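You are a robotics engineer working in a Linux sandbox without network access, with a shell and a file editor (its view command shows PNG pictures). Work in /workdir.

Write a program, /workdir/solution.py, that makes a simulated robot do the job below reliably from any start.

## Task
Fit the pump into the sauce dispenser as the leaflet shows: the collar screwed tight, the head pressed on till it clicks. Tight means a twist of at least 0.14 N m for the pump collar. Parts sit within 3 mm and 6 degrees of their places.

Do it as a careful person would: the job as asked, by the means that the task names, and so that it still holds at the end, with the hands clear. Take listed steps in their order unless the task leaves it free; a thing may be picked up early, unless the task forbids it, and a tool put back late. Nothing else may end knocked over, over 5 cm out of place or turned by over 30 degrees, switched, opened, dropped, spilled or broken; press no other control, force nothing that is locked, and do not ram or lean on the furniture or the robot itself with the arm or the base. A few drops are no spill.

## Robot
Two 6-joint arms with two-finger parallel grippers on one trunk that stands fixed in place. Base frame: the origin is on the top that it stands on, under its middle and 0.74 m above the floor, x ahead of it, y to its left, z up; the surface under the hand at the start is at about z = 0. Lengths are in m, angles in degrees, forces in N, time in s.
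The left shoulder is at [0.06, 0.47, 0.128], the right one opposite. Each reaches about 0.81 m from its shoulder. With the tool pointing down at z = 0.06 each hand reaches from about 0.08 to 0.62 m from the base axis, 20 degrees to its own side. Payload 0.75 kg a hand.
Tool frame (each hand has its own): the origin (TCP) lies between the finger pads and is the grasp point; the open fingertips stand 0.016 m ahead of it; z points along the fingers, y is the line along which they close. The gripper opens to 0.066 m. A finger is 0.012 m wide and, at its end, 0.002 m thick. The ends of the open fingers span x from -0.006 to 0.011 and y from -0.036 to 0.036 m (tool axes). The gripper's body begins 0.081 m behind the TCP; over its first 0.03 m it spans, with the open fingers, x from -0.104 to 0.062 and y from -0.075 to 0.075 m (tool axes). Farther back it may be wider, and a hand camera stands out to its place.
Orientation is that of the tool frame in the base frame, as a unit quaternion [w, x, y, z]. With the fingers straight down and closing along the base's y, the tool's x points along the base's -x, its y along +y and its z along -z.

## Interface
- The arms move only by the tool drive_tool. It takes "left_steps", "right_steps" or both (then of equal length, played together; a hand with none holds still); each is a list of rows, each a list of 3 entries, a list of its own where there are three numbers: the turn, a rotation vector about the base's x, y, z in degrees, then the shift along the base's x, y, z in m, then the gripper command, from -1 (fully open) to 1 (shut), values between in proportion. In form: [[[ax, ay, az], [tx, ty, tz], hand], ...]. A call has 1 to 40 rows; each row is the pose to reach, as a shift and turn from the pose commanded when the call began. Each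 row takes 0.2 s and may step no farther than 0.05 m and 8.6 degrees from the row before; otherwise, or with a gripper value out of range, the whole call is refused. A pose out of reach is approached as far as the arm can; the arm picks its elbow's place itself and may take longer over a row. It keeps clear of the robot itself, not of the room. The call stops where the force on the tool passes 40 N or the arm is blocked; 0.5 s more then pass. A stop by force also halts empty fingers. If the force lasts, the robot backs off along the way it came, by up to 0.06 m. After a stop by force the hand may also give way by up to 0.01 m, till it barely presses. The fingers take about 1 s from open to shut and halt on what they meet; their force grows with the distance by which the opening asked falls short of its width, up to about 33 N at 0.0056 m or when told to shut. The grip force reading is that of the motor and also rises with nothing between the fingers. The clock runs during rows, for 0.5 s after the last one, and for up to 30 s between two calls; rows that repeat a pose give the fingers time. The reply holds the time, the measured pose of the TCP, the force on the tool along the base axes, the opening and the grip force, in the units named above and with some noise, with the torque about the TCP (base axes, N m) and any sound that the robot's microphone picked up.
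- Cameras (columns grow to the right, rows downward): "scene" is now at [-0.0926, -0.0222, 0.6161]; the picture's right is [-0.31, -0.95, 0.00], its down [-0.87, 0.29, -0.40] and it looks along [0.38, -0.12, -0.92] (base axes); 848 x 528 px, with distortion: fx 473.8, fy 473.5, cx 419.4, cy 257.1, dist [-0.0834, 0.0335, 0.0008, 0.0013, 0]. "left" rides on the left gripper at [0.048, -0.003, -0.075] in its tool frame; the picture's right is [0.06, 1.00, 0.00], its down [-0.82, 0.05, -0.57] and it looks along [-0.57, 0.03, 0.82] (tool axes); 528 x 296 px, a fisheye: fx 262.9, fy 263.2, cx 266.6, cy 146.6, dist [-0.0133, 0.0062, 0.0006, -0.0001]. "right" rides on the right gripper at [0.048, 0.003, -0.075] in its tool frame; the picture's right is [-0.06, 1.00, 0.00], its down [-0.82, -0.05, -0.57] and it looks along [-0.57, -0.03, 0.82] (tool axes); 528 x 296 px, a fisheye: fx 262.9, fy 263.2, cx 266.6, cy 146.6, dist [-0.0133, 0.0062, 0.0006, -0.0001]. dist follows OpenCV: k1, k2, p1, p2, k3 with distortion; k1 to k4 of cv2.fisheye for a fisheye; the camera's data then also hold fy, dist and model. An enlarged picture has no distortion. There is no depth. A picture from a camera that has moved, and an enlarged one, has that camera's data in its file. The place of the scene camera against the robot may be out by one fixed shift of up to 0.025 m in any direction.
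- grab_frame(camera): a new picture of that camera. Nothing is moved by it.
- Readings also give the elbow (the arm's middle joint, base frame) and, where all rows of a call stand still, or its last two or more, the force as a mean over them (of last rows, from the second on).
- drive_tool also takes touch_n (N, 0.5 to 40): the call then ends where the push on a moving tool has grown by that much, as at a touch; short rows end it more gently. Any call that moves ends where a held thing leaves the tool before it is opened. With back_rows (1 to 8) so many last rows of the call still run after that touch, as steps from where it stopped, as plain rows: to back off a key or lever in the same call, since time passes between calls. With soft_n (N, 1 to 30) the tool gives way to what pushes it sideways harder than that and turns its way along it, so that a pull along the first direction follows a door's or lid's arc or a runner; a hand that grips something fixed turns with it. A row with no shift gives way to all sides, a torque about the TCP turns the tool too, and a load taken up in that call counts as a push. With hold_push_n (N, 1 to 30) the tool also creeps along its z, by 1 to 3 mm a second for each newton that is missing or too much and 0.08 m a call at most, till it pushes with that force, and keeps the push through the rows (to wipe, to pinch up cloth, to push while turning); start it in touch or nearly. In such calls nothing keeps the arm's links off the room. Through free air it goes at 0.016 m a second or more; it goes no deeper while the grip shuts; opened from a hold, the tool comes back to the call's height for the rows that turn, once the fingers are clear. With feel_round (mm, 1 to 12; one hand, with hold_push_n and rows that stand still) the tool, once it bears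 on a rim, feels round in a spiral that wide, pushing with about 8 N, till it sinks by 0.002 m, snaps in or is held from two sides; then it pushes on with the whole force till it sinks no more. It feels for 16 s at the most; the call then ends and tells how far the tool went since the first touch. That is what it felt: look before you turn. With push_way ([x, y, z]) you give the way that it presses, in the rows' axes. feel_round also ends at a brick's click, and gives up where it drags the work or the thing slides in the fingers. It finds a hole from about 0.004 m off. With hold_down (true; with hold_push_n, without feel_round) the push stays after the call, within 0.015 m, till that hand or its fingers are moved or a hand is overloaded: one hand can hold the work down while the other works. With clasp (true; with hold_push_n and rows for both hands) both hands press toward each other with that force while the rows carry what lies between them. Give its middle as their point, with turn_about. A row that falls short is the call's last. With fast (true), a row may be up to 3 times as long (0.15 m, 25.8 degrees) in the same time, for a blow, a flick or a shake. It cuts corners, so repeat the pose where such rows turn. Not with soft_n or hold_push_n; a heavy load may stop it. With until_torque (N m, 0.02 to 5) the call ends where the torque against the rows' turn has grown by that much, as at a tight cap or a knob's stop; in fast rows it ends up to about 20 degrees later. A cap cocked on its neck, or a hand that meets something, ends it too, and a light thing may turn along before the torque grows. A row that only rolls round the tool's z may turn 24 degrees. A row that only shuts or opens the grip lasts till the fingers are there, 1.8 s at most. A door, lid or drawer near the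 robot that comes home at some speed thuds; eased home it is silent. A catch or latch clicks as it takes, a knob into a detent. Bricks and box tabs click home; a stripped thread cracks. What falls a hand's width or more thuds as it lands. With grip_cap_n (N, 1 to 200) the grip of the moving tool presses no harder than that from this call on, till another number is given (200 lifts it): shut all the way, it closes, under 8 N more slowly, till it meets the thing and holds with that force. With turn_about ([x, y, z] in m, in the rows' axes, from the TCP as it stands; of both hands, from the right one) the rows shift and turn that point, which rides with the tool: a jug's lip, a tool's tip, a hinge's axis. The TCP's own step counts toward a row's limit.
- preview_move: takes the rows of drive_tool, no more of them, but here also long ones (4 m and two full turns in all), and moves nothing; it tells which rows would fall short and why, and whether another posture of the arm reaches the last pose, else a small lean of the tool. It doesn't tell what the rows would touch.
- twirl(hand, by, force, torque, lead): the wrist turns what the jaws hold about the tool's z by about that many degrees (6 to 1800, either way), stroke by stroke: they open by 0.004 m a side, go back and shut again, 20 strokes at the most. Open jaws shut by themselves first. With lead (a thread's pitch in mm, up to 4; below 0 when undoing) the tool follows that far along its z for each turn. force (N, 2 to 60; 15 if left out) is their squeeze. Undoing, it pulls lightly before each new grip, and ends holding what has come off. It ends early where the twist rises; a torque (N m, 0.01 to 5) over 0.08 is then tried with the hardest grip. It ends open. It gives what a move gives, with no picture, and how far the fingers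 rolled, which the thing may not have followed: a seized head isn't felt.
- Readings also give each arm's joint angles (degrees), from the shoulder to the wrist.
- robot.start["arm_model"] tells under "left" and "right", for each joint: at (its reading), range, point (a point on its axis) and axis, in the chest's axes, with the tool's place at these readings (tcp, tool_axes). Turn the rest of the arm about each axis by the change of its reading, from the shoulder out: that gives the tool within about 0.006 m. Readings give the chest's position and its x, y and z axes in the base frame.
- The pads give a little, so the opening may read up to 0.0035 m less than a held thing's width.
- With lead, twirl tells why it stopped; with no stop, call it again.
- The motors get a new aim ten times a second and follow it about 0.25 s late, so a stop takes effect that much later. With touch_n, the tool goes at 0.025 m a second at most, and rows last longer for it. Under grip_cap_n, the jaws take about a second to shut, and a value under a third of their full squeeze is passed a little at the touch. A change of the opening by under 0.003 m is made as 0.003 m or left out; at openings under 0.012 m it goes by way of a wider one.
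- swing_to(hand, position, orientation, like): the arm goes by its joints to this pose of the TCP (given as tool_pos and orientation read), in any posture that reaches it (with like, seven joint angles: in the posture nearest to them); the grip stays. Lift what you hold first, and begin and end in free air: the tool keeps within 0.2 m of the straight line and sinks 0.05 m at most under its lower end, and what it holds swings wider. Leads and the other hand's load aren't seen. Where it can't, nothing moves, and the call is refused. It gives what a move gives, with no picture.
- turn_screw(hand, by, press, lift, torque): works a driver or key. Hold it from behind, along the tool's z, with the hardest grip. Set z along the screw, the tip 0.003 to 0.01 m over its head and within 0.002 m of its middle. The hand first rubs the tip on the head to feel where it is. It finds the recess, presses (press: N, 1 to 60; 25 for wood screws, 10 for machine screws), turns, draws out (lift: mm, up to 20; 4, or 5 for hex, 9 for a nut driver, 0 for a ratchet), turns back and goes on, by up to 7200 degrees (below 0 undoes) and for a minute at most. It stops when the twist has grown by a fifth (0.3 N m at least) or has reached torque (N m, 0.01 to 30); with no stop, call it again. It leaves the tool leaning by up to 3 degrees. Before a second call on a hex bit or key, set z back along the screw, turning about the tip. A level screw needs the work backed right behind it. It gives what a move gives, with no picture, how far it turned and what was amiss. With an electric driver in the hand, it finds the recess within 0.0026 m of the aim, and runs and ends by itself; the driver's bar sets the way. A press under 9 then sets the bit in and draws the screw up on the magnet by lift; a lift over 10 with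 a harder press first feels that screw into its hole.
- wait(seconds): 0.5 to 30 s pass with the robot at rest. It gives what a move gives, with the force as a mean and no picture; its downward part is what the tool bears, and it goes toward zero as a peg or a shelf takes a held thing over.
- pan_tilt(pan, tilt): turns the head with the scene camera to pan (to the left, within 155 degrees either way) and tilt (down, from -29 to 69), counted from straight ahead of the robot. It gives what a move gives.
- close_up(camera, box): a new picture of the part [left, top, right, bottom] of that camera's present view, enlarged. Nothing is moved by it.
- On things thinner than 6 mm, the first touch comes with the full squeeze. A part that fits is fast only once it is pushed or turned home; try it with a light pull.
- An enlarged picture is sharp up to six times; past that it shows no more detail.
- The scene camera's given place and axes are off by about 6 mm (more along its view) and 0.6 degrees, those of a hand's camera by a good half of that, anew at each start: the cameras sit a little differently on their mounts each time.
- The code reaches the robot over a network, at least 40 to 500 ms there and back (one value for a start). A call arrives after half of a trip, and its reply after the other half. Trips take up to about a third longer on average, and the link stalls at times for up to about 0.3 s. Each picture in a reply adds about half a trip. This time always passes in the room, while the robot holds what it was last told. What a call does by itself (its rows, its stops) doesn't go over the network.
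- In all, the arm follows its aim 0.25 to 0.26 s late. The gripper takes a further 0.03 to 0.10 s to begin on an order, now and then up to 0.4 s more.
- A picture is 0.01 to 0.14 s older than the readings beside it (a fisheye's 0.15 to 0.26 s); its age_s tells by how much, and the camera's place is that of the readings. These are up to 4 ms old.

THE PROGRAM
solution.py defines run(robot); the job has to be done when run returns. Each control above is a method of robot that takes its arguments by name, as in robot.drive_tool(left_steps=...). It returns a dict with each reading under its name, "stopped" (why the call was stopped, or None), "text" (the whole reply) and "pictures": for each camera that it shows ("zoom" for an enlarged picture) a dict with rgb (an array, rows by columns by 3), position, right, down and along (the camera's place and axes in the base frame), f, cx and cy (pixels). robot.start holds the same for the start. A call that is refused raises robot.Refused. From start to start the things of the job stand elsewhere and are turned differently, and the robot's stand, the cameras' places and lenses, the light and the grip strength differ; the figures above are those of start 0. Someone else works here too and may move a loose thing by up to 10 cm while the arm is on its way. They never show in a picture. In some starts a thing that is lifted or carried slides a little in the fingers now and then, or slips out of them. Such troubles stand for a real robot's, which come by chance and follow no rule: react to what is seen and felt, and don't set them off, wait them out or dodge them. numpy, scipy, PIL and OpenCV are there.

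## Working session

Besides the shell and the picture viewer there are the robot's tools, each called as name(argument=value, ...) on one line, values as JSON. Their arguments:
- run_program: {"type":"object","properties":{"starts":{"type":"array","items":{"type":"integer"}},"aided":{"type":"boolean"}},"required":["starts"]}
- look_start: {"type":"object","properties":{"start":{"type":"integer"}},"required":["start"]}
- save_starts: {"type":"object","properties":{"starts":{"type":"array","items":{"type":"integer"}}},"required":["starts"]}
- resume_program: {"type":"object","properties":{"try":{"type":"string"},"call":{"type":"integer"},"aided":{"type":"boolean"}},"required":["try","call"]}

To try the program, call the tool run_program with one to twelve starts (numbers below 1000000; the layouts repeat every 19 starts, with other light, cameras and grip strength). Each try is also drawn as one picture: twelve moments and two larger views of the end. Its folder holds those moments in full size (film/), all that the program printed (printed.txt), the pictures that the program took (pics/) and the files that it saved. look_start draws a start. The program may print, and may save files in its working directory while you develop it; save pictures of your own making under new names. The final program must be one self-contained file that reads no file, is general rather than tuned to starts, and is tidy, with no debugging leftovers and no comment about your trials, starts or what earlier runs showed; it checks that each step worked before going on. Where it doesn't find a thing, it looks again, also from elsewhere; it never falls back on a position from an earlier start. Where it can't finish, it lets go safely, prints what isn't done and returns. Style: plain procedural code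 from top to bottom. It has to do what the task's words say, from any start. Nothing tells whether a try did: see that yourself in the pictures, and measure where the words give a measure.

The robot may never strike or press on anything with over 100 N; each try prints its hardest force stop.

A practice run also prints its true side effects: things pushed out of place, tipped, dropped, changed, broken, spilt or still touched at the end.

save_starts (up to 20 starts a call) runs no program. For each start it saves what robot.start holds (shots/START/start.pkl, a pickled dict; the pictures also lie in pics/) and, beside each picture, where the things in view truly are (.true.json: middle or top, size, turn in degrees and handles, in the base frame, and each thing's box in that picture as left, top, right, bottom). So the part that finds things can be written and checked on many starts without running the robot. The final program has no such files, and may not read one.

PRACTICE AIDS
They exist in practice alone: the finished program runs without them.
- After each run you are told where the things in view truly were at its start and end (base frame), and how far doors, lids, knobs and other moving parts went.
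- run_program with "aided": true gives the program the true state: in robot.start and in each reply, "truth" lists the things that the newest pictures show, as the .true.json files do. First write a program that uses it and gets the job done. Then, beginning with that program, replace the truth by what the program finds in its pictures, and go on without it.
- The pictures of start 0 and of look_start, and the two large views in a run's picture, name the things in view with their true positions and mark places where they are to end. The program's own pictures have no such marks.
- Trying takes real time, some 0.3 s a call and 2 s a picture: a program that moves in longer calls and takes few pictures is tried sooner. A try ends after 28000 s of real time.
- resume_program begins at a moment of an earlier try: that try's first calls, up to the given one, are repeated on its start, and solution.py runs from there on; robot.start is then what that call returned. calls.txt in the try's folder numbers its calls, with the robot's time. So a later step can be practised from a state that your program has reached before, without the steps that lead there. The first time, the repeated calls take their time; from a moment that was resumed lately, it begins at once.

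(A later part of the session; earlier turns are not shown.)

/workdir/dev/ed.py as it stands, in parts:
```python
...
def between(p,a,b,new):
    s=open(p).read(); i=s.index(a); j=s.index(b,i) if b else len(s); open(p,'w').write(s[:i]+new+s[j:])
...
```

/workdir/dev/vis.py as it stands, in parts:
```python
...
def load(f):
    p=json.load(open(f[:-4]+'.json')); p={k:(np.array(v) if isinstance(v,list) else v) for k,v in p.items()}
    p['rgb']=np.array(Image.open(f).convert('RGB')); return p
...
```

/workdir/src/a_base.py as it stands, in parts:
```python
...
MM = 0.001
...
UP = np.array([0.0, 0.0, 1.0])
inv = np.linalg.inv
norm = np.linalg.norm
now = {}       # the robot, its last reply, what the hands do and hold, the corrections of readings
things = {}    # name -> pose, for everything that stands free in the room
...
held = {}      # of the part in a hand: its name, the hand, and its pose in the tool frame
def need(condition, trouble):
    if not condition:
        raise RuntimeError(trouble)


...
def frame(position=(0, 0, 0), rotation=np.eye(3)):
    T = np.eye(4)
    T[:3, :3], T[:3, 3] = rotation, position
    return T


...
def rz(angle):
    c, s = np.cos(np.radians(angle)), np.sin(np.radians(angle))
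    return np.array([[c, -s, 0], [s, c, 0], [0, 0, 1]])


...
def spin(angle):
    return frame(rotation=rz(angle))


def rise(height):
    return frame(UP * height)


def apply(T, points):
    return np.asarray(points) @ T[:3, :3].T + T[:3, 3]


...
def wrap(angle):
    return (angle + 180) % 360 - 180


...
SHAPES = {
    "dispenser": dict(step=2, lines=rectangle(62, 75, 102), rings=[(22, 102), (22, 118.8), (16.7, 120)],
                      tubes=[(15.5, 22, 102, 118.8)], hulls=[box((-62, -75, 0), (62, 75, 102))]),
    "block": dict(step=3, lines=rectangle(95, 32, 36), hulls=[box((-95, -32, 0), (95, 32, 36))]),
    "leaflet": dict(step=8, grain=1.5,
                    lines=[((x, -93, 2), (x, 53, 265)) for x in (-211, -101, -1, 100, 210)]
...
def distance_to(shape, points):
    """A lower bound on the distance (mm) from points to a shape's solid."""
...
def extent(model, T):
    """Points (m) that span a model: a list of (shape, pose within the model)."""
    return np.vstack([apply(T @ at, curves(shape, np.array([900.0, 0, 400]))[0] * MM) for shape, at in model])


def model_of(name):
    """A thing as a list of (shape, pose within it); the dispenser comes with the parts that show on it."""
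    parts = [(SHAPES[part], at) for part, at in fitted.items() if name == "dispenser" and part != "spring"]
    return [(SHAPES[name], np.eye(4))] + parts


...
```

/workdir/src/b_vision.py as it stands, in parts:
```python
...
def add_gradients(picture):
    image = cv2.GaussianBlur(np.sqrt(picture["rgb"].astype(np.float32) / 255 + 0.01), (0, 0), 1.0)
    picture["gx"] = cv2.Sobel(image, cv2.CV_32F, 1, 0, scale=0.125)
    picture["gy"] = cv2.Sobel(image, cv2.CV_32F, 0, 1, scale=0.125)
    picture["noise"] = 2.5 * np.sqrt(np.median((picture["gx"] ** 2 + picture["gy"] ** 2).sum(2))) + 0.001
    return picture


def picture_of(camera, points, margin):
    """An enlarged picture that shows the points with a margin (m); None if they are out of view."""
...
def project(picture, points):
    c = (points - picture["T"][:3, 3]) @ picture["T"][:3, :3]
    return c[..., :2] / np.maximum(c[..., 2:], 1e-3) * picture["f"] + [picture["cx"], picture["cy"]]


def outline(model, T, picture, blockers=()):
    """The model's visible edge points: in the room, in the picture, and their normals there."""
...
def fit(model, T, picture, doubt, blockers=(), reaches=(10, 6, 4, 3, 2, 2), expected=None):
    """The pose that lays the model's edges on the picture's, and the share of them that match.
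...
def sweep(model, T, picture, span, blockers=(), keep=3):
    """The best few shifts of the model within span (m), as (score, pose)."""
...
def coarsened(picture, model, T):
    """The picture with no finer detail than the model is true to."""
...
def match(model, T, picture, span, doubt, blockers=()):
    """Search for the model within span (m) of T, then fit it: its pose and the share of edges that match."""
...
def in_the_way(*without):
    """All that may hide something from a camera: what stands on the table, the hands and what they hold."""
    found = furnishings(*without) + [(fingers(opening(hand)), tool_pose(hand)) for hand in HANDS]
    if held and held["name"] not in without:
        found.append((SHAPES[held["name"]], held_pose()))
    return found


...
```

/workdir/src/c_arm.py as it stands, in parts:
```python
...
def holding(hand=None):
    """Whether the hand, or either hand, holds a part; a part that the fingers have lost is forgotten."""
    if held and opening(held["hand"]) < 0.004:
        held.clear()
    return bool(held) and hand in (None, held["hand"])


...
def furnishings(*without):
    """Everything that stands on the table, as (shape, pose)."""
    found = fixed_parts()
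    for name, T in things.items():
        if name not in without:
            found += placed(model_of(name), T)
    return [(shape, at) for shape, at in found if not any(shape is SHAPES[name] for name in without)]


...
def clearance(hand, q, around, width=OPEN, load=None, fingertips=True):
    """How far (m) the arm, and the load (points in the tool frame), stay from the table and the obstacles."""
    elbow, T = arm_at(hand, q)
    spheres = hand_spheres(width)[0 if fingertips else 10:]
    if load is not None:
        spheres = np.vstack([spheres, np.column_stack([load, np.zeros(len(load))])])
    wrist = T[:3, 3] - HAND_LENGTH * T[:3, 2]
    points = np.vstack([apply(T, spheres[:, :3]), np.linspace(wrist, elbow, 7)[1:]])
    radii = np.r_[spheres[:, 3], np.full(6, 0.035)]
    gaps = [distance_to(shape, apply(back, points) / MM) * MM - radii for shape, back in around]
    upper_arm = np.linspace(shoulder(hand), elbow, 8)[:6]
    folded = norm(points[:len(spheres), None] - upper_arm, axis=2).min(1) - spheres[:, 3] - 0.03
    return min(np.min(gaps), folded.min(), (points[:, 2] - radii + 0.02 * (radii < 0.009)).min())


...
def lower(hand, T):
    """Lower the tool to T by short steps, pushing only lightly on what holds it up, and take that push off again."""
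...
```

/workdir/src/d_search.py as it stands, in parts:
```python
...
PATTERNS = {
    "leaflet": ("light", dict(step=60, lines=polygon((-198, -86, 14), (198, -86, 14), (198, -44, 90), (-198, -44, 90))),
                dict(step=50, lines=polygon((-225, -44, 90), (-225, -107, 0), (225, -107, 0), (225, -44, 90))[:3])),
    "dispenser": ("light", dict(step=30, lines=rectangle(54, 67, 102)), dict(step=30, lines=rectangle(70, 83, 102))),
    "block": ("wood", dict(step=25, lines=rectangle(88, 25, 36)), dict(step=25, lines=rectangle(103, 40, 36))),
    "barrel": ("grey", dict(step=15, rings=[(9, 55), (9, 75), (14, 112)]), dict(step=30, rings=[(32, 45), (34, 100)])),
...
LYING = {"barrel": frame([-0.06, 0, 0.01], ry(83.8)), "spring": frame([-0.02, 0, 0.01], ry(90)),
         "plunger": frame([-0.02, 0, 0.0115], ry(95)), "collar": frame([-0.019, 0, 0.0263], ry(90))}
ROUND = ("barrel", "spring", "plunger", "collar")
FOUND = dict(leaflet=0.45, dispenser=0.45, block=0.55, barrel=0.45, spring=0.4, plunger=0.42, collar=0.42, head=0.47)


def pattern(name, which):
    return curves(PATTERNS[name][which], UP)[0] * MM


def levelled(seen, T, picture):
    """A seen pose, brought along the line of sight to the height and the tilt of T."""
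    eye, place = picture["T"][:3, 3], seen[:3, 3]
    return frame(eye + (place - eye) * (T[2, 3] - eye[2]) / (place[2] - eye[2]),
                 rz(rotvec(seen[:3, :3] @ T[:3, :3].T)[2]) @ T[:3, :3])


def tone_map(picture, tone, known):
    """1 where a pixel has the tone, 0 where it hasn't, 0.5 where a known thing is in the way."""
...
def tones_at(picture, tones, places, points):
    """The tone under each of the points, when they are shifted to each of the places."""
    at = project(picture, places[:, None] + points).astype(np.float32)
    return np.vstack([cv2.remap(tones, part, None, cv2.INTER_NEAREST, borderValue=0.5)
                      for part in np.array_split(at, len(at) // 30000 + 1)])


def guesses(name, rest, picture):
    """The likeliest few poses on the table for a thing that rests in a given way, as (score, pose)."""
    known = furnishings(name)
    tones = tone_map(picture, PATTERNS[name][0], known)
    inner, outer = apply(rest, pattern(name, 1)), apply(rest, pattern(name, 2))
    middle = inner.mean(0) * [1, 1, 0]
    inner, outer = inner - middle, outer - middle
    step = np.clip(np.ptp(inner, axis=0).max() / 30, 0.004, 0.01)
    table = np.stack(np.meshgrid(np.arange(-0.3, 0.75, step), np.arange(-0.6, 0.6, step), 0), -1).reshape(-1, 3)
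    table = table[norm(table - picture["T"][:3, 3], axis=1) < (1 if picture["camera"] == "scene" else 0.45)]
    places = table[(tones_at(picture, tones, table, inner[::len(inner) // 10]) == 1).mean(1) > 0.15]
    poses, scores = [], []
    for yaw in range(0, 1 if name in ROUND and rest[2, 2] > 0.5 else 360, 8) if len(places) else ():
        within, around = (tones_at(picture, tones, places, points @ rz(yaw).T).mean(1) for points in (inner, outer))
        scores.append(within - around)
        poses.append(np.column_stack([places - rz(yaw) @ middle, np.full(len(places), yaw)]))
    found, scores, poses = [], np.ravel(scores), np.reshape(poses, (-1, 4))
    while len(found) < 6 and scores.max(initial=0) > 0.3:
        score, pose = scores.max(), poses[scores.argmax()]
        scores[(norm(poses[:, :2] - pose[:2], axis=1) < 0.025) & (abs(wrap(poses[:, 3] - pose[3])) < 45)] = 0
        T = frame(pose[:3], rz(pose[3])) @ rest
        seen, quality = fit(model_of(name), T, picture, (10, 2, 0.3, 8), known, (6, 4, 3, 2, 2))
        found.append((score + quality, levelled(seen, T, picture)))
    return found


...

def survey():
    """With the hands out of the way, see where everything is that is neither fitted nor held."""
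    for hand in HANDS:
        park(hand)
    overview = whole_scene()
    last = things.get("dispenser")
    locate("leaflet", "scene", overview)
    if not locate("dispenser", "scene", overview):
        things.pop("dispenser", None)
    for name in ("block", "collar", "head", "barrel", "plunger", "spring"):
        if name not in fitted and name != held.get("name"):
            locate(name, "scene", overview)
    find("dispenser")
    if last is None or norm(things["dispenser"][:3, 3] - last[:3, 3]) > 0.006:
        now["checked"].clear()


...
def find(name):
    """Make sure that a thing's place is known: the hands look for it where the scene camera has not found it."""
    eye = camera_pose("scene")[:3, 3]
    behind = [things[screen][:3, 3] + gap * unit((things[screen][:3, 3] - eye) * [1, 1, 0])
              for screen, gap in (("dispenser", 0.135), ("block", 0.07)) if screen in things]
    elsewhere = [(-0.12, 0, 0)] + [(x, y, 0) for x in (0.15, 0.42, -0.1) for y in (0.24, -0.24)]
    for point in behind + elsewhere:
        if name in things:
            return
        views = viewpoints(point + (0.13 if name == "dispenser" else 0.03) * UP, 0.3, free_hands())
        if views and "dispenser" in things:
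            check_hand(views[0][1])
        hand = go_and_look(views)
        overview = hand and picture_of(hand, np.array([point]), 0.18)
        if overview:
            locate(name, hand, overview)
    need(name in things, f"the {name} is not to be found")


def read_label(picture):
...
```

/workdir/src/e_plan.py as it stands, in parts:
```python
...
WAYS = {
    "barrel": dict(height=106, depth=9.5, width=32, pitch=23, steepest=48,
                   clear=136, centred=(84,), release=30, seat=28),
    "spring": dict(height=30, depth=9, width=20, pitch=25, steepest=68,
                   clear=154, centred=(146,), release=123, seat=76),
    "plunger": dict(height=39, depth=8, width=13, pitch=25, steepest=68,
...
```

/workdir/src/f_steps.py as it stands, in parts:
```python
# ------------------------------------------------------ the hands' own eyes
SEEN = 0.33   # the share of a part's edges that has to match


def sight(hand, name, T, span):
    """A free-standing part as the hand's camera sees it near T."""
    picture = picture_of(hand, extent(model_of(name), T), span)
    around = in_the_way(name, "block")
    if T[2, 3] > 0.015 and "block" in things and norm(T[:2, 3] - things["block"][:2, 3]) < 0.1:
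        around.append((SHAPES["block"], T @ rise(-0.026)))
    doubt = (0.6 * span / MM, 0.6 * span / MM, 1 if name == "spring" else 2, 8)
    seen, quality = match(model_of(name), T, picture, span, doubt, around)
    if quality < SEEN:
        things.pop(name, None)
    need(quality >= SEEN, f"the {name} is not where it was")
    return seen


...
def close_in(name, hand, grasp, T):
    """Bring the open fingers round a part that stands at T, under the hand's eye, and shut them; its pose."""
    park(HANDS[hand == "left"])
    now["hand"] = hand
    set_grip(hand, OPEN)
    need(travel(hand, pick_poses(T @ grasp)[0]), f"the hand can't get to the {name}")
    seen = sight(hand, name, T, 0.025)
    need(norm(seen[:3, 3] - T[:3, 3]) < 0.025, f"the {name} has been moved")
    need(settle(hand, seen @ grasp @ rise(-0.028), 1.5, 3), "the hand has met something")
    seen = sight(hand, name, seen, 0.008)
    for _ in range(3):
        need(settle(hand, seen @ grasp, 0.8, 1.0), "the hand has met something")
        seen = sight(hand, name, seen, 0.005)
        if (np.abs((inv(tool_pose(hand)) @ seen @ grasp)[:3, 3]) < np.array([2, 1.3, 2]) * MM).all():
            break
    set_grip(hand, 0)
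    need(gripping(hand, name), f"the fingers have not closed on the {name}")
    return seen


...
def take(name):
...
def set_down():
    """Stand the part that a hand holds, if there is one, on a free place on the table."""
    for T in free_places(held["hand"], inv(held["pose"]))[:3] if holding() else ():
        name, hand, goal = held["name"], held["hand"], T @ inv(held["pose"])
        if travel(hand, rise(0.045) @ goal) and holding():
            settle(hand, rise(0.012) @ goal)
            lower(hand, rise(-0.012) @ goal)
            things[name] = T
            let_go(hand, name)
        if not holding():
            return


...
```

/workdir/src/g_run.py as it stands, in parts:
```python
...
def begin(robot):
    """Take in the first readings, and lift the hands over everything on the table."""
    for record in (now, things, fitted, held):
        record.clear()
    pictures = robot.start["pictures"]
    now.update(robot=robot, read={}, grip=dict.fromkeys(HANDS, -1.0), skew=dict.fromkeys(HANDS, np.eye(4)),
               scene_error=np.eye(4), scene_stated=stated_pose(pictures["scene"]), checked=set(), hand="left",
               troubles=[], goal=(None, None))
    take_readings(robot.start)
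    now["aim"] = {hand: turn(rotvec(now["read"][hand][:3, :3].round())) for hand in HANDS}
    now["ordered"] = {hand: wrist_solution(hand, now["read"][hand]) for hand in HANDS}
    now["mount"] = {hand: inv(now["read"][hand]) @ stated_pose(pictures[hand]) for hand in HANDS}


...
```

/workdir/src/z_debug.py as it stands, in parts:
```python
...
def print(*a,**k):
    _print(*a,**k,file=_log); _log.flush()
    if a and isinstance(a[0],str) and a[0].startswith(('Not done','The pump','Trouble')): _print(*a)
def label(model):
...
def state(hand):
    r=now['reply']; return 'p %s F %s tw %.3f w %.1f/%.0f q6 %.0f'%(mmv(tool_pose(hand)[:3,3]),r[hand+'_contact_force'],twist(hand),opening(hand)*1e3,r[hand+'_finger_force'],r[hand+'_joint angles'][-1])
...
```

```bash
cd /workdir && cp solution.py bak/solution_040.py && cat dev/ed.py build.sh dev/lg.sh dev/tr.sh dev/st.py && grep -h DROPPED runs/039_start*/log.txt | cut -c1-170 && ls runs/039_start*/drop_*.pkl | wc -l
```

```text
def sub(p,old,new):
    s=open(p).read(); assert s.count(old)==1,(p,old,s.count(old)); open(p,'w').write(s.replace(old,new))
def between(p,a,b,new):
    s=open(p).read(); i=s.index(a); j=s.index(b,i) if b else len(s); open(p,'w').write(s[:i]+new+s[j:])
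A,B,C,D,P,F,G,Z=['/workdir/src/'+n+'.py' for n in 'a_base b_vision c_arm d_search e_plan f_steps g_run z_debug'.split()]
#!/bin/bash
# usage: build.sh [dev file]  -> solution.py
cd /workdir
if [ -z "$1" ]; then cat src/[a-y]_*.py > solution.py; else cat src/[a-z]_*.py $@ > solution.py; fi
python3 -m py_compile solution.py && rm -rf __pycache__ && wc -l solution.py
#!/bin/bash
# lg.sh run from-pattern nlines [m]
f=/workdir/runs/$1/log.txt; n=$(grep -n -m1 -F "$2" $f | cut -d: -f1)
tail -n +${n:-1} $f | { if [ "$4" = m ]; then cat; else grep -v "m#"; fi; } | sed "s/np.float64//g; s/'//g; s/  */ /g; s/, /,/g" | cut -c1-${W:-250} | head -${3:-60}
#!/bin/bash
# tr.sh run before after : context round each Trouble
grep -n -B${2:-10} -A${3:-3} "^Trouble" /workdir/runs/$1/log.txt | sed "s/np.float64//g; s/'//g; s/  */ /g; s/, /,/g" | cut -c1-${W:-210}
from dev.off import *
ns=load_core(); globals().update(ns); np.set_printoptions(precision=3,suppress=True,linewidth=200)
def calls(run):
    f=open(f'runs/{run}/calls.pkl','rb'); out={}
    while True:
        try: n,k,kw,r=pickle.load(f)
        except EOFError: return out
        out[n]=(k,kw,r)
def state(run,n,at=None):
    S=pickle.load(open(f'runs/{run}/state_{n}.pkl','rb'))
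    for r,k in ((now,'now'),(things,'things'),(fitted,'fitted'),(held,'held')): r.clear(); r.update(S[k])
    now['robot']=Fake(S['start']); C=calls(run); at=at or n
    while 'left_tool_pos' not in C[at][2]: at-=1
    take_readings(C[at][2]); return C
DROPPED head 0 [102.4, -254.3, 49.7] [[0.148, -0.226, 0.036], -47.0, 140, [-0.003, 0.075]] call 40
DROPPED plunger 1 [164.9, 133.4, 100.6] [[0.16, 0.157, 0.043], 7.0, 92, [0.03, 0.056]] call 172
DROPPED spring 1 [137.4, 183.2, 132.1] [[0.224, 0.255, 0.01], -175.0, 90, [-0.001, 0.021]] call 328
DROPPED collar 1 [165.3, -191.9, 138.7] [[0.167, -0.187, 0.161], 85.0, 1, [0.141, 0.18]] call 496
DROPPED collar 1 [435.2, -90.4, 140.6] [[0.357, -0.062, 0.019], 93.0, 180, [0.0, 0.038]] call 39
DROPPED plunger 1 [176.0, 114.9, 90.4] [[0.222, 0.159, 0.011], 135.0, 90, [-0.002, 0.024]] call 172
DROPPED spring 2 [218.1, 24.6, 154.2] [[0.217, 0.028, 0.122], -78.0, 0, [0.102, 0.142]] call 310
DROPPED barrel 0 [99.5, 298.9, 45.7] [[0.097, 0.303, 0.056], -108.0, 0, [0.0, 0.112]] call 438
DROPPED head 2 [269.8, -12.8, 192.8] [[0.278, -0.057, 0.114], -22.0, 0, [0.102, 0.126]] call 43
DROPPED collar 1 [335.1, -64.7, 175.2] [[0.306, -0.131, 0.027], 53.0, 90, [-0.01, 0.063]] call 194
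DROPPED barrel 2 [220.1, 55.3, 138.4] [[0.222, 0.055, 0.158], -135.0, 0, [0.102, 0.214]] call 352
DROPPED spring 1 [273.1, 226.3, 162.6] [[0.269, 0.218, 0.046], -70.0, 77, [0.028, 0.063]] call 492
DROPPED head 1 [318.6, -137.5, 136.2] [[0.376, -0.148, 0.012], 66.0, 0, [0.0, 0.024]] call 40
DROPPED barrel 1 [221.2, 87.4, 108.9] [[0.223, 0.088, 0.056], -141.0, 0, [0.0, 0.112]] call 166
DROPPED collar 1 [337.9, -80.0, 184.6] [[0.355, 0.155, 0.026], -95.0, 90, [-0.005, 0.057]] call 294
DROPPED spring 0 [301.5, 161.8, 69.5] [[0.296, 0.172, 0.046], -134.0, 77, [0.028, 0.064]] call 435
DROPPED collar 0 [330.9, -127.9, 42.4] [[0.322, -0.123, 0.019], 127.0, 0, [0.0, 0.038]] call 41
DROPPED barrel 0 [27.9, 117.5, 45.3] [[0.029, 0.114, 0.056], 102.0, 0, [0.0, 0.112]] call 175
DROPPED spring 1 [244.1, 186.5, 102.9] [[0.295, 0.395, 0.01], -170.0, 90, [-0.002, 0.022]] call 297
DROPPED plunger 0 [235.1, 131.4, 71.6] [[0.239, 0.111, 0.043], 82.0, 92, [0.031, 0.055]] call 437
DROPPED plunger 2 [187.2, -121.3, 174.5] [[0.215, -0.107, 0.123], -108.0, 67, [0.098, 0.148]] call 47
DROPPED collar 2 [186.1, -120.2, 194.4] [[0.204, -0.202, 0.027], -30.0, 90, [-0.01, 0.063]] call 176
DROPPED head 1 [331.8, -244.5, 108.9] [[0.221, -0.331, 0.012], 67.0, 91, [-0.013, 0.037]] call 324
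DROPPED barrel 1 [303.5, 200.1, 74.9] [[0.303, 0.198, 0.092], 168.0, 0, [0.036, 0.148]] call 463
DROPPED barrel 2 [296.8, -154.7, 142.9] [[0.296, -0.157, 0.158], -153.0, 0, [0.102, 0.214]] call 38
DROPPED head 0 [319.6, -310.2, 42.8] [[0.348, -0.333, 0.012], 50.0, 0, [0.0, 0.024]] call 157
DROPPED collar 0 [160.6, -131.0, 47.1] [[0.135, -0.11, 0.027], 37.0, 90, [-0.01, 0.063]] call 289
DROPPED plunger 0 [296.2, 158.5, 75.7] [[0.308, 0.138, 0.043], -150.0, 92, [0.027, 0.059]] call 432
DROPPED spring 0 [72.9, 160.1, 69.7] [[0.087, 0.196, 0.046], -21.0, 90, [0.032, 0.06]] call 40
DROPPED barrel 1 [152.1, 21.1, 115.5] [[0.158, 0.019, 0.056], 113.0, 0, [0.0, 0.112]] call 198
DROPPED head 1 [67.0, -216.0, 194.4] [[-0.048, -0.146, 0.012], -12.0, 91, [-0.013, 0.037]] call 363
DROPPED collar 1 [234.0, -209.4, 172.7] [[0.276, -0.266, 0.019], 74.0, 0, [0.0, 0.038]] call 537
DROPPED head 0 [298.9, -148.2, 44.2] [[0.313, -0.093, 0.012], 114.0, 90, [-0.013, 0.037]] call 43
DROPPED plunger 1 [316.6, 147.2, 154.0] [[0.324, 0.131, 0.029], 5.0, 0, [0.0, 0.058]] call 178
DROPPED spring 1 [323.1, 186.0, 100.1] [[0.274, 0.184, 0.046], 6.0, 90, [0.035, 0.057]] call 332
DROPPED barrel 1 [277.1, 272.6, 114.4] [[0.415, 0.188, 0.016], -71.0, 84, [-0.017, 0.049]] call 487
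DROPPED spring 2 [141.1, -19.0, 153.2] [[0.106, -0.028, 0.112], -77.0, 90, [0.098, 0.126]] call 44
DROPPED head 2 [123.5, -28.8, 195.3] [[0.212, 0.009, 0.111], 17.0, 90, [0.081, 0.14]] call 182
DROPPED collar 0 [318.8, -50.9, 45.2] [[0.314, -0.057, 0.019], -16.0, 0, [0.0, 0.038]] call 399
DROPPED barrel 2 [139.9, -19.2, 136.2] [[0.139, -0.02, 0.158], 107.0, 0, [0.102, 0.214]] call 599
40
```

```bash
cd /workdir && cat dev/off.py | head -40; cat > dev/t_top.py <<'EOF'
from dev.st import *
import glob, time, sys
from multiprocessing import Pool
TOPS={"block":0.036,"dispenser":0.102}
def on_top(support,name,rest,picture):
    top,model,known=things[support]@rise(TOPS[support]),model_of(name),furnishings(name)
    picture=coarsened(picture,[(dict(grain=0.4),None)],top)
    starts=[]
    for yaw in range(0,1 if name in ROUND and rest[2,2]>0.5 else 360,15):
        T=top@spin(yaw)@rest
        starts+=[(s,levelled(U,T,picture)) for s,U in sweep(model,T,picture,0.09,keep=6)]
    out=[]
    for s,T in sorted(starts,key=lambda g:-g[0]):
        mid=extent(model,T).mean(0)
        if distance_to(SHAPES[support],apply(inv(things[support]),[mid*[1,1,0]+0.01*UP])/MM)[0]>0: continue
        if min(distance_to(sh,apply(inv(at),[mid])/MM)[0] for sh,at in known)<3: continue
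        seen,q=fit(model,T,picture,(5,2,3,10),known,(12,8,5,3,2,2))
        out.append((q,s,seen))
        if len(out)>=20: break
    return out
def one(f):
    run=f.split('/')[1]; n=int(f.split('_')[-1][:-4]); S=pickle.load(open(f,'rb')); name=S['name']
    t=[t for t in S['truth'] if name in t['name']][0]
    state(run,n); things.pop(name,None)
    pic=add_gradients(S['pics'][1]); res=[]; t0=time.time()
    for k,rest in enumerate([np.eye(4)]+([LYING[name]] if name in LYING else [])):
        o=sorted(on_top('dispenser',name,rest,pic),key=lambda g:-g[0])[:1]
        res+=['%d q%.2f s%.2f d%.0f'%(k,q,s,norm(extent(model_of(name),T).mean(0)-t['centre'])/MM) for q,s,T in o]
    return '%s %d %s z%.3f tilt%d | %s | %.0fs'%(run[9:],n,name,t['centre'][2],t['tilt'],' ; '.join(res),time.time()-t0)
if __name__=='__main__':
    with Pool(4) as p:
        for r in sorted(p.map(one,sorted(glob.glob('runs/039_start*/drop_*.pkl'))),key=lambda r:r.split()[2:4]): print(r)
EOF
nproc; python3 -m dev.t_top
```

```text
import pickle,json,sys,time
import numpy as np
def load_core(extra=''):
    import glob
    ns={}; exec(compile(''.join(open(f).read() for f in sorted(glob.glob('src/[a-y]_*.py')))+extra,'core','exec'),ns); return ns
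class Fake:
    def __init__(s,start): s.start=start
def truths(s):
    T={}
    for c in ['scene','left','right']:
        for t in json.load(open(f'shots/{s}/pics/000_{c}.true.json'))['things']: T[t['name'].split()[-1]]=t
    return T
def setup(ns,s,fill=True):
    d=pickle.load(open(f'shots/{s}/start.pkl','rb')); now=ns['now']; now.clear(); ns['things'].clear(); ns['fitted'].clear()
    now.update(robot=Fake(d),reply=d,grip={'left':-1,'right':-1},read={},skew={'left':np.eye(3),'right':np.eye(3)}); ns['take_readings'](d)
    out={}
    for n,t in truths(s).items():
        T=ns['frame']([*t['centre'][:2],t['foot_top_z'][0]],ns['rz'](t['yaw']))
        out[n]=T@ns['frame']([0,0.0275,0]) if n=='head' else T
    if 'block' not in out: out['block']=ns['rise'](-0.026)@out['spring']
    if fill: ns['things'].update(out)
    return out
2multiprocessing.pool.RemoteTraceback: 
"""
Traceback (most recent call last):
  File "/workdir/dev/t_top.py", line 24, in one
    state(run,n); things.pop(name,None)
    ~~~~~^^^^^^^
  File "/workdir/dev/st.py", line 10, in state
    S=pickle.load(open(f'runs/{run}/state_{n}.pkl','rb'))
                  ~~~~^^^^^^^^^^^^^^^^^^^^^^^^^^^^^^^^^^
FileNotFoundError: [Errno 2] No such file or directory: 'runs/039_start0/state_496.pkl'
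"""

The above exception was the direct cause of the following exception:

Traceback (most recent call last):
  File "/workdir/dev/t_top.py", line 32, in <module>
    for r in sorted(p.map(one,sorted(glob.glob('runs/039_start*/drop_*.pkl'))),key=lambda r:r.split()[2:4]): print(r)
                    ~~~~~^^^^^^^^^^^^^^^^^^^^^^^^^^^^^^^^^^^^^^^^^^^^^^^^^^^^^
FileNotFoundError: [Errno 2] No such file or directory: 'runs/039_start0/state_496.pkl'
```

```bash
cd /workdir && sed -i "s|    state(run,n); things.pop(name,None)|    state(run,min((int(g.split('_')[-1][:-4]) for g in glob.glob(f'runs/{run}/state_*.pkl')),key=lambda k:abs(k-n))); things.pop(name,None)|; s/Pool(4)/Pool(2)/" dev/t_top.py && python3 -m dev.t_top
```

```text
7 487 barrel z0.016 tilt84 | 1 q0.30 s0.13 d234 | 4s
10 438 barrel z0.056 tilt0 | 0 q0.13 s0.10 d312 ; 1 q0.15 s0.11 d322 | 5s
15 166 barrel z0.056 tilt0 | 0 q0.16 s0.10 d206 ; 1 q0.34 s0.10 d92 | 4s
2 175 barrel z0.056 tilt0 | 0 q0.16 s0.13 d218 ; 1 q0.24 s0.12 d181 | 4s
6 198 barrel z0.056 tilt0 | 0 q0.16 s0.17 d196 ; 1 q0.19 s0.10 d132 | 4s
3 463 barrel z0.092 tilt0 | 0 q0.14 s0.16 d320 ; 1 q0.22 s0.09 d356 | 4s
11 352 barrel z0.158 tilt0 | 0 q0.65 s0.26 d22 ; 1 q0.33 s0.17 d87 | 4s
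4 38 barrel z0.158 tilt0 | 0 q0.72 s0.28 d24 ; 1 q0.18 s0.11 d68 | 4s
9 599 barrel z0.158 tilt0 | 0 q0.67 s0.30 d23 ; 1 q0.17 s0.12 d76 | 5s
10 39 collar z0.019 tilt180 | 0 q0.19 s0.29 d189 ; 1 q0.25 s0.17 d236 | 3s
2 41 collar z0.019 tilt0 | 0 q0.16 s0.13 d220 ; 1 q0.67 s0.23 d271 | 3s
6 537 collar z0.019 tilt0 | 0 q0.16 s0.31 d239 ; 1 q0.62 s0.25 d289 | 3s
9 399 collar z0.019 tilt0 | 0 q0.18 s0.15 d201 ; 1 q0.63 s0.20 d251 | 3s
15 294 collar z0.026 tilt90 | 0 q0.22 s0.10 d175 ; 1 q0.18 s0.15 d223 | 3s
11 194 collar z0.027 tilt90 | 0 q0.16 s0.24 d199 ; 1 q0.23 s0.11 d225 | 3s
3 176 collar z0.027 tilt90 | 0 q0.20 s0.29 d160 ; 1 q0.26 s0.16 d149 | 3s
4 289 collar z0.027 tilt90 | 0 q0.19 s0.23 d194 ; 1 q0.17 s0.13 d196 | 3s
0 496 collar z0.161 tilt1 | 0 q0.17 s0.26 d169 ; 1 q0.67 s0.26 d146 | 3s
15 40 head z0.012 tilt0 | 0 q0.21 s0.11 d211 | 2s
3 324 head z0.012 tilt91 | 0 q0.20 s0.15 d284 | 2s
4 157 head z0.012 tilt0 | 0 q0.21 s0.14 d239 | 2s
6 363 head z0.012 tilt91 | 0 q0.15 s0.15 d248 | 2s
7 43 head z0.012 tilt90 | 0 q0.24 s0.17 d165 | 2s
0 40 head z0.036 tilt140 | 0 q0.14 s0.12 d199 | 2s
9 182 head z0.111 tilt90 | 0 q0.19 s0.23 d22 | 2s
11 43 head z0.114 tilt0 | 0 q0.75 s0.25 d21 | 2s
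10 172 plunger z0.011 tilt90 | 0 q0.14 s0.08 d218 ; 1 q0.15 s0.06 d177 | 3s
7 178 plunger z0.029 tilt0 | 0 q0.15 s0.10 d144 ; 1 q0.19 s0.08 d162 | 3s
0 172 plunger z0.043 tilt92 | 0 q0.17 s0.11 d223 ; 1 q0.13 s0.08 d223 | 3s
2 437 plunger z0.043 tilt92 | 0 q0.13 s0.10 d264 ; 1 q0.16 s0.12 d264 | 3s
4 432 plunger z0.043 tilt92 | 0 q0.14 s0.07 d262 ; 1 q0.11 s0.05 d267 | 3s
3 47 plunger z0.123 tilt67 | 0 q0.20 s0.13 d31 ; 1 q0.28 s0.19 d36 | 3s
0 328 spring z0.010 tilt90 | 0 q0.20 s0.13 d337 ; 1 q0.48 s0.23 d330 | 3s
2 297 spring z0.010 tilt90 | 0 q0.20 s0.11 d521 ; 1 q0.44 s0.21 d516 | 3s
11 492 spring z0.046 tilt77 | 0 q0.16 s0.11 d164 ; 1 q0.28 s0.23 d161 | 3s
15 435 spring z0.046 tilt77 | 0 q0.15 s0.09 d234 ; 1 q0.27 s0.10 d265 | 3s
6 40 spring z0.046 tilt90 | 0 q0.20 s0.11 d297 ; 1 q0.35 s0.16 d215 | 3s
7 332 spring z0.046 tilt90 | 0 q0.16 s0.12 d222 ; 1 q0.49 s0.19 d212 | 3s
9 44 spring z0.112 tilt90 | 0 q0.25 s0.15 d14 ; 1 q0.52 s0.21 d24 | 3s
10 310 spring z0.122 tilt0 | 0 q0.79 s0.34 d4 ; 1 q0.47 s0.22 d21 | 3s
```

```bash
cd /workdir && cat > dev/re7.py <<'EOF'
import re,glob,sys,numpy as np
for run in sorted(glob.glob('runs/03[4-8]_start*')):
    try: L=open(run+'/log.txt').read().split('\n')
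    except: continue
    cur=None; k=0; out=[]; phase=''
    for l in L:
        m=re.match(r"> (take|bring|sink|let_go|press|set_down) \[(.*?)\]",l)
        if m:
            phase=m.group(1)
            if phase=='take': cur=m.group(2).strip("'")[:4]; k=-99
            if phase=='let_go': cur=None
        if '< close_in' in l: k=0
        m=re.match(r"\s+m#\d+ (left|right) (\w+) q ([\d.]+) d (\[.*?\]) rot (\[.*?\])",l)
        if m and cur and m.group(2)==cur and k>=0:
            k+=1; d=np.array(eval(m.group(4))); r=np.array(eval(m.group(5)))
            if (np.linalg.norm(d)>2.5 and cur!='spri') or np.linalg.norm(r[:2])>2.8: out.append('%s#%d%s z%.0f r%.0f'%(cur,k,phase[0],d[2],np.linalg.norm(r[:2])))
    if out: print(run[5:],'; '.join(out))
EOF
python3 -m dev.re7; ls -d runs/03[4-8]_start* | wc -l
```

```text
037_start58 barr#1t z-5 r1
037_start63 spri#7s z0 r10
037_start64 barr#2t z-3 r2
037_start69 head#2t z-0 r3
037_start75 barr#1t z-5 r0
038_start71 plun#5s z-1 r2
038_start76 head#1t z-0 r4; head#2t z-7 r1; head#3t z-6 r9
038_start79 plun#2t z-4 r0
038_start83 barr#1t z-5 r1; coll#10b z-3 r1; head#2t z-1 r4; head#3t z-1 r4
038_start85 barr#1t z-2 r2
27
```

```bash
cd /workdir && W=190 dev/lg.sh 038_start76 "> take ['head']" 42 m | grep -v bear_down
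```

```text
> take [head] call 323 t=424 real=1040
 < within_reach [right] True
 < best_grip [head] (right,12,[74.0,-14.0,149.0,13.0,37.0,-68.0])
> check_hand [right] call 324 t=424 real=1042
 m#118 right head q 0.78 d [4.4,-3.4,-1.4] rot [0.5,0.3,-0.8] t=433 (0.4s)
 m#119 right head q 0.72 d [-0.9,-0.9,-0.3] rot [0.2,0.2,0.0] t=438 (0.3s)
 m#120 right head q 0.63 d [-0.8,0.2,0.1] rot [0.1,0.0,-0.3] t=441 (0.4s)
 < close_in [head,right] err [-0.3,0.6,-0.7] [0.6 0.1 0. ] p [101.6,-261.8,19.5] F [-1.5,-3.6,0.7] tw 0.080 w 32.5/33 q6 -71
 m#121 right head q 0.62 d [0.7,-0.2,-0.4] rot [-3.1,-1.9,-0.2] t=444 (0.4s)
 m#122 right head q 0.24 d [0.2,-0.2,-6.8] rot [-0.7,-0.3,2.8] t=448 (0.2s)
 m#123 right head q 0.55 d [0.6,-1.8,-6.0] rot [-8.0,-3.2,-1.0] t=448 (0.4s)
 m#124 right disp+barr+plun+coll q 0.72 d [-1.5,4.1,-3.1] rot [2.6,0.7,0.5] t=448 (1.0s)
 < see_dispenser [right,0.025] rel [29.4,31.9,191.4] tilt [-9.3 -8.2] yaw -2.5 skew [3.6,-2.9,-3.5] [-0. 3.8 2.1] p [221.2,-62.5,218.8] F [-4.3,-9.4,-5.2] tw 0.017 w 32.5/34 q6 -48
 m#125 right head q 0.66 d [0.1,-0.0,0.1] rot [0.1,-0.1,-0.0] t=457 (0.2s)
 m#126 right disp+barr+plun+coll q 0.60 d [-0.8,-4.5,1.4] rot [-2.2,-0.6,0.3] t=457 (0.6s)
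 < see_dispenser [right,0.005] rel [1.8,3.9,186.6] tilt [1.9 1.2] yaw -0.2 skew [5.6,-7.5,-4.1] [-1.6 2.1 2.3] p [209.0,-32.5,213.9] F [1.6,2.4,-0.8] tw -0.020 w 32.5/33 q6 -53
 m#127 right head q 0.63 d [-0.0,0.0,-0.0] rot [-0.1,0.0,-0.1] t=462 (0.2s)
 m#128 right disp+barr+plun+coll q 0.61 d [-0.3,-1.1,0.6] rot [-0.2,0.2,-0.1] t=462 (0.5s)
 < see_dispenser [right,0.005] rel [-0.4,-0.5,186.2] tilt [ 0.1 -0.4] yaw 0.2 skew [5.7,-7.1,-3.4] [-1.6 1.9 2.1] p [205.6,-27.6,213.7] F [2.4,8.3,0.1] tw -0.007 w 32.5/34 q6 -51
 m#129 right head q 0.65 d [0.0,0.0,-0.0] rot [0.0,-0.0,-0.1] t=465 (0.2s)
 m#130 right disp+barr+plun+coll q 0.62 d [-0.3,-0.3,-0.5] rot [-0.0,-0.0,0.1] t=465 (0.5s)
 < see_dispenser [right,0.005] rel [-0.1,0.3,179.3] tilt [-0.1 0.3] yaw -0.3 skew [5.3,-7.3,-3.8] [-1.6 1.8 2.2] p [206.6,-28.4,206.9] F [-5.2,-9.5,-3.8] tw -0.032 w 32.5/33 q6 -52
> press [right,(0.017819781189021885)] call 358 t=465 real=1158
 call 365 drive_tool None {heard: snap}
> let_go [right,head] call 368 t=480 real=1221
> inspect [head,True] call 371 t=484 real=1228
 m#131 right disp+barr+plun+coll+head q 0.58 d [0.9,-1.1,0.5] rot [-0.2,-0.0,-0.2] t=484 (1.0s)
 < see_dispenser [right,0.015] skew [5.7,-6.8,-3.1] [-1.8 1.7 2. ] p [217.6,-50.6,234.5] F [0.5,1.9,-4.4] tw -0.070 w 66.1/0 q6 -52
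 m#132 right head q 0.67 d [-0.3,-0.5,-0.1] rot [-0.9,0.5,0.4] t=484 (0.3s)
 < see_part [right,head] (rel [0.6,-0.0,164.4] tilt [-1. 0.1] yaw 0.4,None)
 < attempt [] (True,)
> set_down [] call 373 t=484 real=1235
```

```bash
cd /workdir && cat > /tmp/e1.py <<'EOF'
from dev.ed import *
sub(C,'''if not any(shape is SHAPES[name] for name in without)]''','''if not any(shape is SHAPES.get(name) for name in without)]''')
sub(D,'''ROUND = ("barrel", "spring", "plunger", "collar")
FOUND = dict(leaflet=0.45, dispenser=0.45, block=0.55, barrel=0.45, spring=0.4, plunger=0.42, collar=0.42, head=0.47)
''','''ROUND = ("barrel", "spring", "plunger", "collar")
TOPS = dict(table=0, block=0.036, dispenser=0.102)
HOLE = 0.026   # the height of the floor of the block's holes

# The share of a thing's edges that has to match: to be found in a search, and to be seen where it is expected.
FOUND = dict(leaflet=0.45, dispenser=0.45, block=0.55, barrel=0.45, spring=0.4, plunger=0.42, collar=0.42, head=0.47)
SEEN = 0.33
''')
sub(F,'''SEEN = 0.33   # the share of a part's edges that has to match


''','''
''')
between(D,'def guesses(','def survey(','''def guesses(name, rest, support, picture):
    """The likeliest few poses for a thing that rests in a given way on the table or on another thing."""
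    known = furnishings(name, support)
    tones = tone_map(picture, PATTERNS[name][0], known)
    inner, outer = apply(rest, pattern(name, 1)), apply(rest, pattern(name, 2))
    middle = inner.mean(0) * [1, 1, 0]
    inner, outer = inner - middle, outer - middle
    step = np.clip(np.ptp(inner, axis=0).max() / 30, 0.004, 0.01)
    places = np.reshape(np.meshgrid(np.arange(-0.3, 0.75, step), np.arange(-0.6, 0.6, step), TOPS[support]), (3, -1)).T
    places = places[norm(places - picture["T"][:3, 3], axis=1) < (1 if picture["camera"] == "scene" else 0.45)]
    if support in things:
        places = places[distance_to(SHAPES[support], apply(inv(things[support]), places) / MM) < 5]
    if len(places):
        places = places[(tones_at(picture, tones, places, inner[::len(inner) // 10]) == 1).mean(1) > 0.15]
    poses, scores = [], []
    for yaw in range(0, 1 if name in ROUND and rest[2, 2] > 0.5 else 360, 8) if len(places) else ():
        within, around = (tones_at(picture, tones, places, points @ rz(yaw).T).mean(1) for points in (inner, outer))
        scores.append(within - around)
        poses.append(np.column_stack([places - rz(yaw) @ middle, np.full(len(places), yaw)]))
    found, scores, poses = [], np.ravel(scores), np.reshape(poses, (-1, 4))
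    while len(found) < 6 and scores.max(initial=0) > 0.3:
        score, pose = scores.max(), poses[scores.argmax()]
        scores[(norm(poses[:, :2] - pose[:2], axis=1) < 0.025) & (abs(wrap(poses[:, 3] - pose[3])) < 45)] = 0
        T = frame(pose[:3], rz(pose[3])) @ rest
        seen, quality = fit(model_of(name), T, picture, (10, 2, 0.3, 8), known, (6, 4, 3, 2, 2))
        found.append((score + quality, levelled(seen, T, picture)))
    return [T for score, T in sorted(found, key=lambda guess: -guess[0])[:3] if score > 0.7]


def guesses_by_edges(name, picture):
    """The likeliest few poses for a part that stands on the dispenser's top, against which its tone is lost."""
    found = []
    for yaw in range(0, 1 if name in ROUND else 360, 12):
        T = things["dispenser"] @ rise(TOPS["dispenser"]) @ spin(yaw)
        for _, start in sweep(model_of(name), T, picture, 0.08):
            seen, quality = fit(model_of(name), start, picture, (8, 8, 1, 8), furnishings(name), (6, 4, 3, 2, 2))
            found.append((quality, levelled(seen, T, picture)))
    return [T for _, T in sorted(found, key=lambda guess: -guess[0])[:2]]


def candidates(name, overview):
    """Where a thing may be: where it was, in the block's holes, on the table; a part that was touched, anywhere."""
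    if name in things:
        yield things[name]
    if name in ("spring", "plunger") and "block" in things:
        tones = tone_map(overview, PATTERNS[name][0], ())
        for x in (0, 0.06, -0.06):
            T = things["block"] @ frame([x, 0, HOLE])
            if tones_at(overview, tones, T[None, :3, 3], pattern(name, 1)).mean() > 0.3:
                yield T
    if name not in now["touched"]:
        yield from guesses(name, np.eye(4), "table", overview)
        return
    for support in ["table"] + [other for other in TOPS if other in things]:
        if support == "dispenser" and PATTERNS[name][0] in ("light", "grey"):
            yield from guesses_by_edges(name, overview)
        else:
            for rest in [np.eye(4)] + ([LYING[name]] if name in LYING else []):
                yield from guesses(name, rest, support, overview)


def locate(name, camera, overview):
    """Zoom in on the places where a thing may be, and note its pose where its edges match; True if they do."""
    best = FOUND[name]
    for T in candidates(name, overview):
        model, around = model_of(name), in_the_way(name)
        picture = picture_of(camera, extent(model, T), 0.03)
        tilt = 6 if T[2, 2] < 0.5 else 1 if camera == "scene" else 2.5
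        seen, quality = match(model, T, picture, 0.025, (15, 5, tilt, 8), around)
        if quality > best and len(outline(model, seen, picture, around)[0]) > 0.25 * len(extent(model, seen)):
            best, things[name] = quality, levelled(seen, T, picture)
            if name not in now["touched"]:
                break
    return best > FOUND[name]


''')
sub(D,'''        if name not in fitted and name != held.get("name"):''','''        if name not in fitted and not (holding() and name == held["name"]):''')
sub(D,'''            locate(name, hand, overview)
    need(name in things,''','''            locate(name, hand, overview)
    if name in WAYS:
        now["touched"].add(name)
    need(name in things,''')
sub(F,'''    if T[2, 3] > 0.015 and "block" in things and norm(T[:2, 3] - things["block"][:2, 3]) < 0.1:
        around.append((SHAPES["block"], T @ rise(-0.026)))
    doubt = (0.6 * span / MM, 0.6 * span / MM, 1 if name == "spring" else 2, 8)
''','''    if name in things and abs(things[name][2, 3] - HOLE) < 1e-6:
        around.append((SHAPES["block"], T @ rise(-HOLE)))
    doubt = (0.6 * span / MM, 0.6 * span / MM, 8 if T[2, 2] < 0.5 else 1 if name == "spring" else 2, 8)
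''')
sub(F,'''    need(norm(seen[:3, 3] - T[:3, 3]) < 0.025, f"the {name} has been moved")
''','''    need(norm(seen[:3, 3] - T[:3, 3]) < 0.025, f"the {name} has been moved")
    now["touched"].add(name)
''')
sub(G,'''troubles=[], goal''','''touched=set(), troubles=[], goal''')
sub(C,'''    gaps = [distance_to(shape, apply(back, points) / MM) * MM - radii for shape, back in around]''',
'''    gaps = [distance_to(shape, apply(back, points) / MM) * MM - radii + 0.004 * (radii < 0.009) for shape, back in around]''')
sub(F,'lower(hand, rise(-0.012) @ goal)','lower(hand, rise(-0.006) @ goal)')
sub(F,'''    if not holding():
        take(name)
''','''    if len(now["troubles"]) == 3:
        set_down()
    if not holding():
        take(name)
''')
sub(Z,"if a and isinstance(a[0],str) and a[0].startswith(('Not done','The pump','Trouble')): _print(*a)","if a and isinstance(a[0],str) and a[0].startswith(DBG.get('echo',('Not done','The pump','Trouble'))): _print(*a)")
EOF
PYTHONPATH=. python3 /tmp/e1.py && cat > dev/t_top.py <<'EOF'
from dev.st import *
import glob, time, sys
from multiprocessing import Pool
def one(f):
    run=f.split('/')[1]; n=int(f.split('_')[-1][:-4]); S=pickle.load(open(f,'rb')); name=S['name']
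    t=[t for t in S['truth'] if name in t['name']][0]
    state(run,min((int(g.split('_')[-1][:-4]) for g in glob.glob(f'runs/{run}/state_*.pkl')),key=lambda k:abs(k-n))); things.pop(name,None)
    now['touched']={name}; held.clear()
    pic=add_gradients(S['pics'][0]); t0=time.time(); res=[]
    # the true middle, shifted by the offset of the scene frame
    disp=[u for u in S['truth'] if 'dispenser' in u['name']][0]
    off=np.r_[things['dispenser'][:2,3]-disp['centre'][:2],0]
    for T in candidates(name,pic):
        e=extent(model_of(name),T); d=norm((e.max(0)+e.min(0))/2-t['centre']-off)/MM
        res.append('%s%.0f:%.0f'%('L' if T[2,2]<.5 else 'S',T[2,3]*1e3,d))
    return '%s %d %s z%.3f tilt%d | %s | %.0fs'%(run[9:],n,name,t['centre'][2],t['tilt'],' '.join(res),time.time()-t0)
if __name__=='__main__':
    with Pool(2) as p:
        for r in sorted(p.map(one,sorted(glob.glob('runs/039_start*/drop_*.pkl'))),key=lambda r:r.split()[2:4]): print(r)
EOF
python3 -m dev.t_top
```

```text
7 487 barrel z0.016 tilt84 | S0:67 S0:48 L10:7 L10:46 L10:42 S36:118 S102:242 S102:246 | 3s
10 438 barrel z0.056 tilt0 | S0:2 L10:39 L10:75 L10:428 S36:41 S102:337 S102:336 | 2s
15 166 barrel z0.056 tilt0 | S0:17 S0:400 S0:491 L10:405 L10:293 L10:497 L46:40 L46:66 L46:7 S102:157 S102:157 | 2s
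2 175 barrel z0.056 tilt0 | S0:1 L10:159 L10:93 L10:37 S102:209 S102:208 | 2s
6 198 barrel z0.056 tilt0 | S0:1 L10:36 L10:215 L10:65 S102:179 S102:179 | 2s
3 463 barrel z0.092 tilt0 | S0:48 S0:387 S0:641 L10:120 L10:510 L10:654 S36:2 S102:312 S102:313 | 2s
11 352 barrel z0.158 tilt0 | S0:250 L10:281 L10:324 L10:269 S102:2 S102:9 | 2s
4 38 barrel z0.158 tilt0 | S0:144 S0:481 L10:503 L10:548 L10:642 S102:1 S102:10 | 2s
9 599 barrel z0.158 tilt0 | S0:227 S0:166 L10:156 L10:248 S102:3 S102:36 | 1s
10 39 collar z0.019 tilt180 | S0:5 L26:8 L26:578 L26:664 S102:185 L128:191 L128:192 L128:190 | 2s
2 41 collar z0.019 tilt0 | S0:3 L26:11 L26:12 L26:11 S102:203 L128:220 L128:210 L128:221 | 2s
6 537 collar z0.019 tilt0 | S0:3 L26:8 L26:24 L26:8 S102:223 L128:240 L128:243 L128:245 | 1s
9 399 collar z0.019 tilt0 | S0:1 L26:9 L26:9 L26:7 S102:186 L128:205 L128:136 L128:135 | 1s
15 294 collar z0.026 tilt90 | S0:749 L26:746 L26:538 L26:798 L62:47 S102:245 L128:240 L128:245 L128:257 | 2s
11 194 collar z0.027 tilt90 | S0:11 L26:2 L26:4 L26:7 S102:192 L128:188 L128:201 L128:204 | 1s
3 176 collar z0.027 tilt90 | S0:392 S0:710 L26:1 L26:38 L26:710 S102:151 S102:162 L128:169 L128:170 L128:156 | 2s
4 289 collar z0.027 tilt90 | S0:15 S0:409 L26:1 L26:1 L26:2 S102:204 L128:208 L128:191 L128:203 | 2s
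0 496 collar z0.161 tilt1 | S0:151 L26:144 L26:140 L26:143 S102:177 L128:176 L128:167 | 1s
15 40 head z0.012 tilt0 | S0:11 S0:584 S0:634 S102:138 S102:207 | 5s
3 324 head z0.012 tilt91 | S0:10 S0:435 S0:471 S102:262 S102:266 | 5s
4 157 head z0.012 tilt0 | S0:8 S0:559 S0:566 S102:227 S102:232 | 5s
6 363 head z0.012 tilt91 | S0:9 S0:17 S0:755 S102:185 S102:187 | 6s
7 43 head z0.012 tilt90 | S0:13 S0:502 S0:533 S102:183 S102:179 | 5s
0 40 head z0.036 tilt140 | S0:29 S0:41 S102:211 S102:213 | 5s
9 182 head z0.111 tilt90 | S0:186 S0:606 S0:200 S102:13 S102:14 | 5s
11 43 head z0.114 tilt0 | S0:293 S0:259 S0:293 S102:12 S102:12 | 5s
10 172 plunger z0.011 tilt90 | S0:19 L11:6 L11:18 L11:20 S36:60 | 1s
7 178 plunger z0.029 tilt0 | S0:1 L11:20 L11:21 L11:25 | 1s
0 172 plunger z0.043 tilt92 | S26:22 S36:32 L47:16 L47:14 L47:31 | 1s
2 437 plunger z0.043 tilt92 | S26:60 S36:69 L47:75 L47:73 L47:58 | 1s
4 432 plunger z0.043 tilt92 | S36:34 L47:5 L47:13 L47:7 | 1s
3 47 plunger z0.123 tilt67 | S102:17 L113:18 L113:17 L113:18 | 1s
0 328 spring z0.010 tilt90 | S0:303 S0:511 S0:423 L10:418 L10:430 L10:299 S102:335 S102:309 | 1s
2 297 spring z0.010 tilt90 | S0:455 S0:362 S0:521 L10:459 L10:452 L10:522 S102:497 S102:478 | 1s
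11 492 spring z0.046 tilt77 | S26:8 S0:365 S0:315 S0:662 L10:326 L10:309 L10:323 S36:13 L46:4 L46:17 L46:13 S102:162 S102:169 | 1s
15 435 spring z0.046 tilt77 | S26:12 S0:315 S0:605 S0:475 L10:319 L10:304 L10:668 L46:1 L46:1 S102:156 S102:289 | 1s
6 40 spring z0.046 tilt90 | S0:251 S0:176 S0:200 L10:247 L10:247 L10:178 L46:2 L46:10 S102:259 S102:278 | 1s
7 332 spring z0.046 tilt90 | S0:307 S0:563 S0:422 L10:340 L10:430 L10:323 L46:6 L46:18 S102:208 S102:195 | 1s
9 44 spring z0.112 tilt90 | S0:132 S0:155 S0:105 L10:196 L10:188 L10:128 S102:53 S102:59 | 1s
10 310 spring z0.122 tilt0 | S0:222 S0:250 S0:254 L10:270 L10:268 L10:353 S102:1 S102:51 | 1s
```

```bash
cd /workdir && cat > dev/v_drop.py <<'EOF'
from dev.st import *
import glob,cv2
from PIL import Image
ims=[]
for a in sys.argv[1:]:
    r,n=a.split(':'); run=r if '_' in r else '039_start'+r; n=int(n); S=pickle.load(open(f'runs/{run}/drop_{n}.pkl','rb')); name=S['name']
    t=[t for t in S['truth'] if name in t['name']][0]
    state(run,min((int(g.split('_')[-1][:-4]) for g in glob.glob(f'runs/{run}/state_*.pkl')),key=lambda k:abs(k-n))); things.pop(name,None)
    now['touched']={name}; held.clear(); pic=add_gradients(S['pics'][0]); im=pic['rgb'].copy()
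    for T in candidates(name,pic):
        p=project(pic,extent(model_of(name),T).mean(0)); cv2.circle(im,tuple(p.astype(int).tolist()),9,(255,0,0),2)
    cv2.circle(im,tuple(project(pic,np.array(t['centre'])).astype(int).tolist()),28,(0,255,0),1)
    ims.append(cv2.resize(im,(720,448),interpolation=cv2.INTER_AREA)); print(a,list(things))
while len(ims)%2: ims.append(0*ims[0])
Image.fromarray(np.vstack([np.hstack(ims[i:i+2]) for i in range(0,len(ims),2)])).save('pics/m.png')
EOF
python3 -m dev.v_drop 0:328 2:297 15:294 2:437
```

```text
0:328 ['leaflet', 'dispenser', 'block', 'collar', 'barrel', 'head', 'plunger']
2:297 ['leaflet', 'dispenser', 'block', 'head', 'plunger', 'collar', 'barrel']
15:294 ['leaflet', 'dispenser', 'block', 'plunger', 'spring', 'head', 'barrel']
2:437 ['leaflet', 'dispenser', 'block', 'head', 'collar', 'barrel', 'spring']
```

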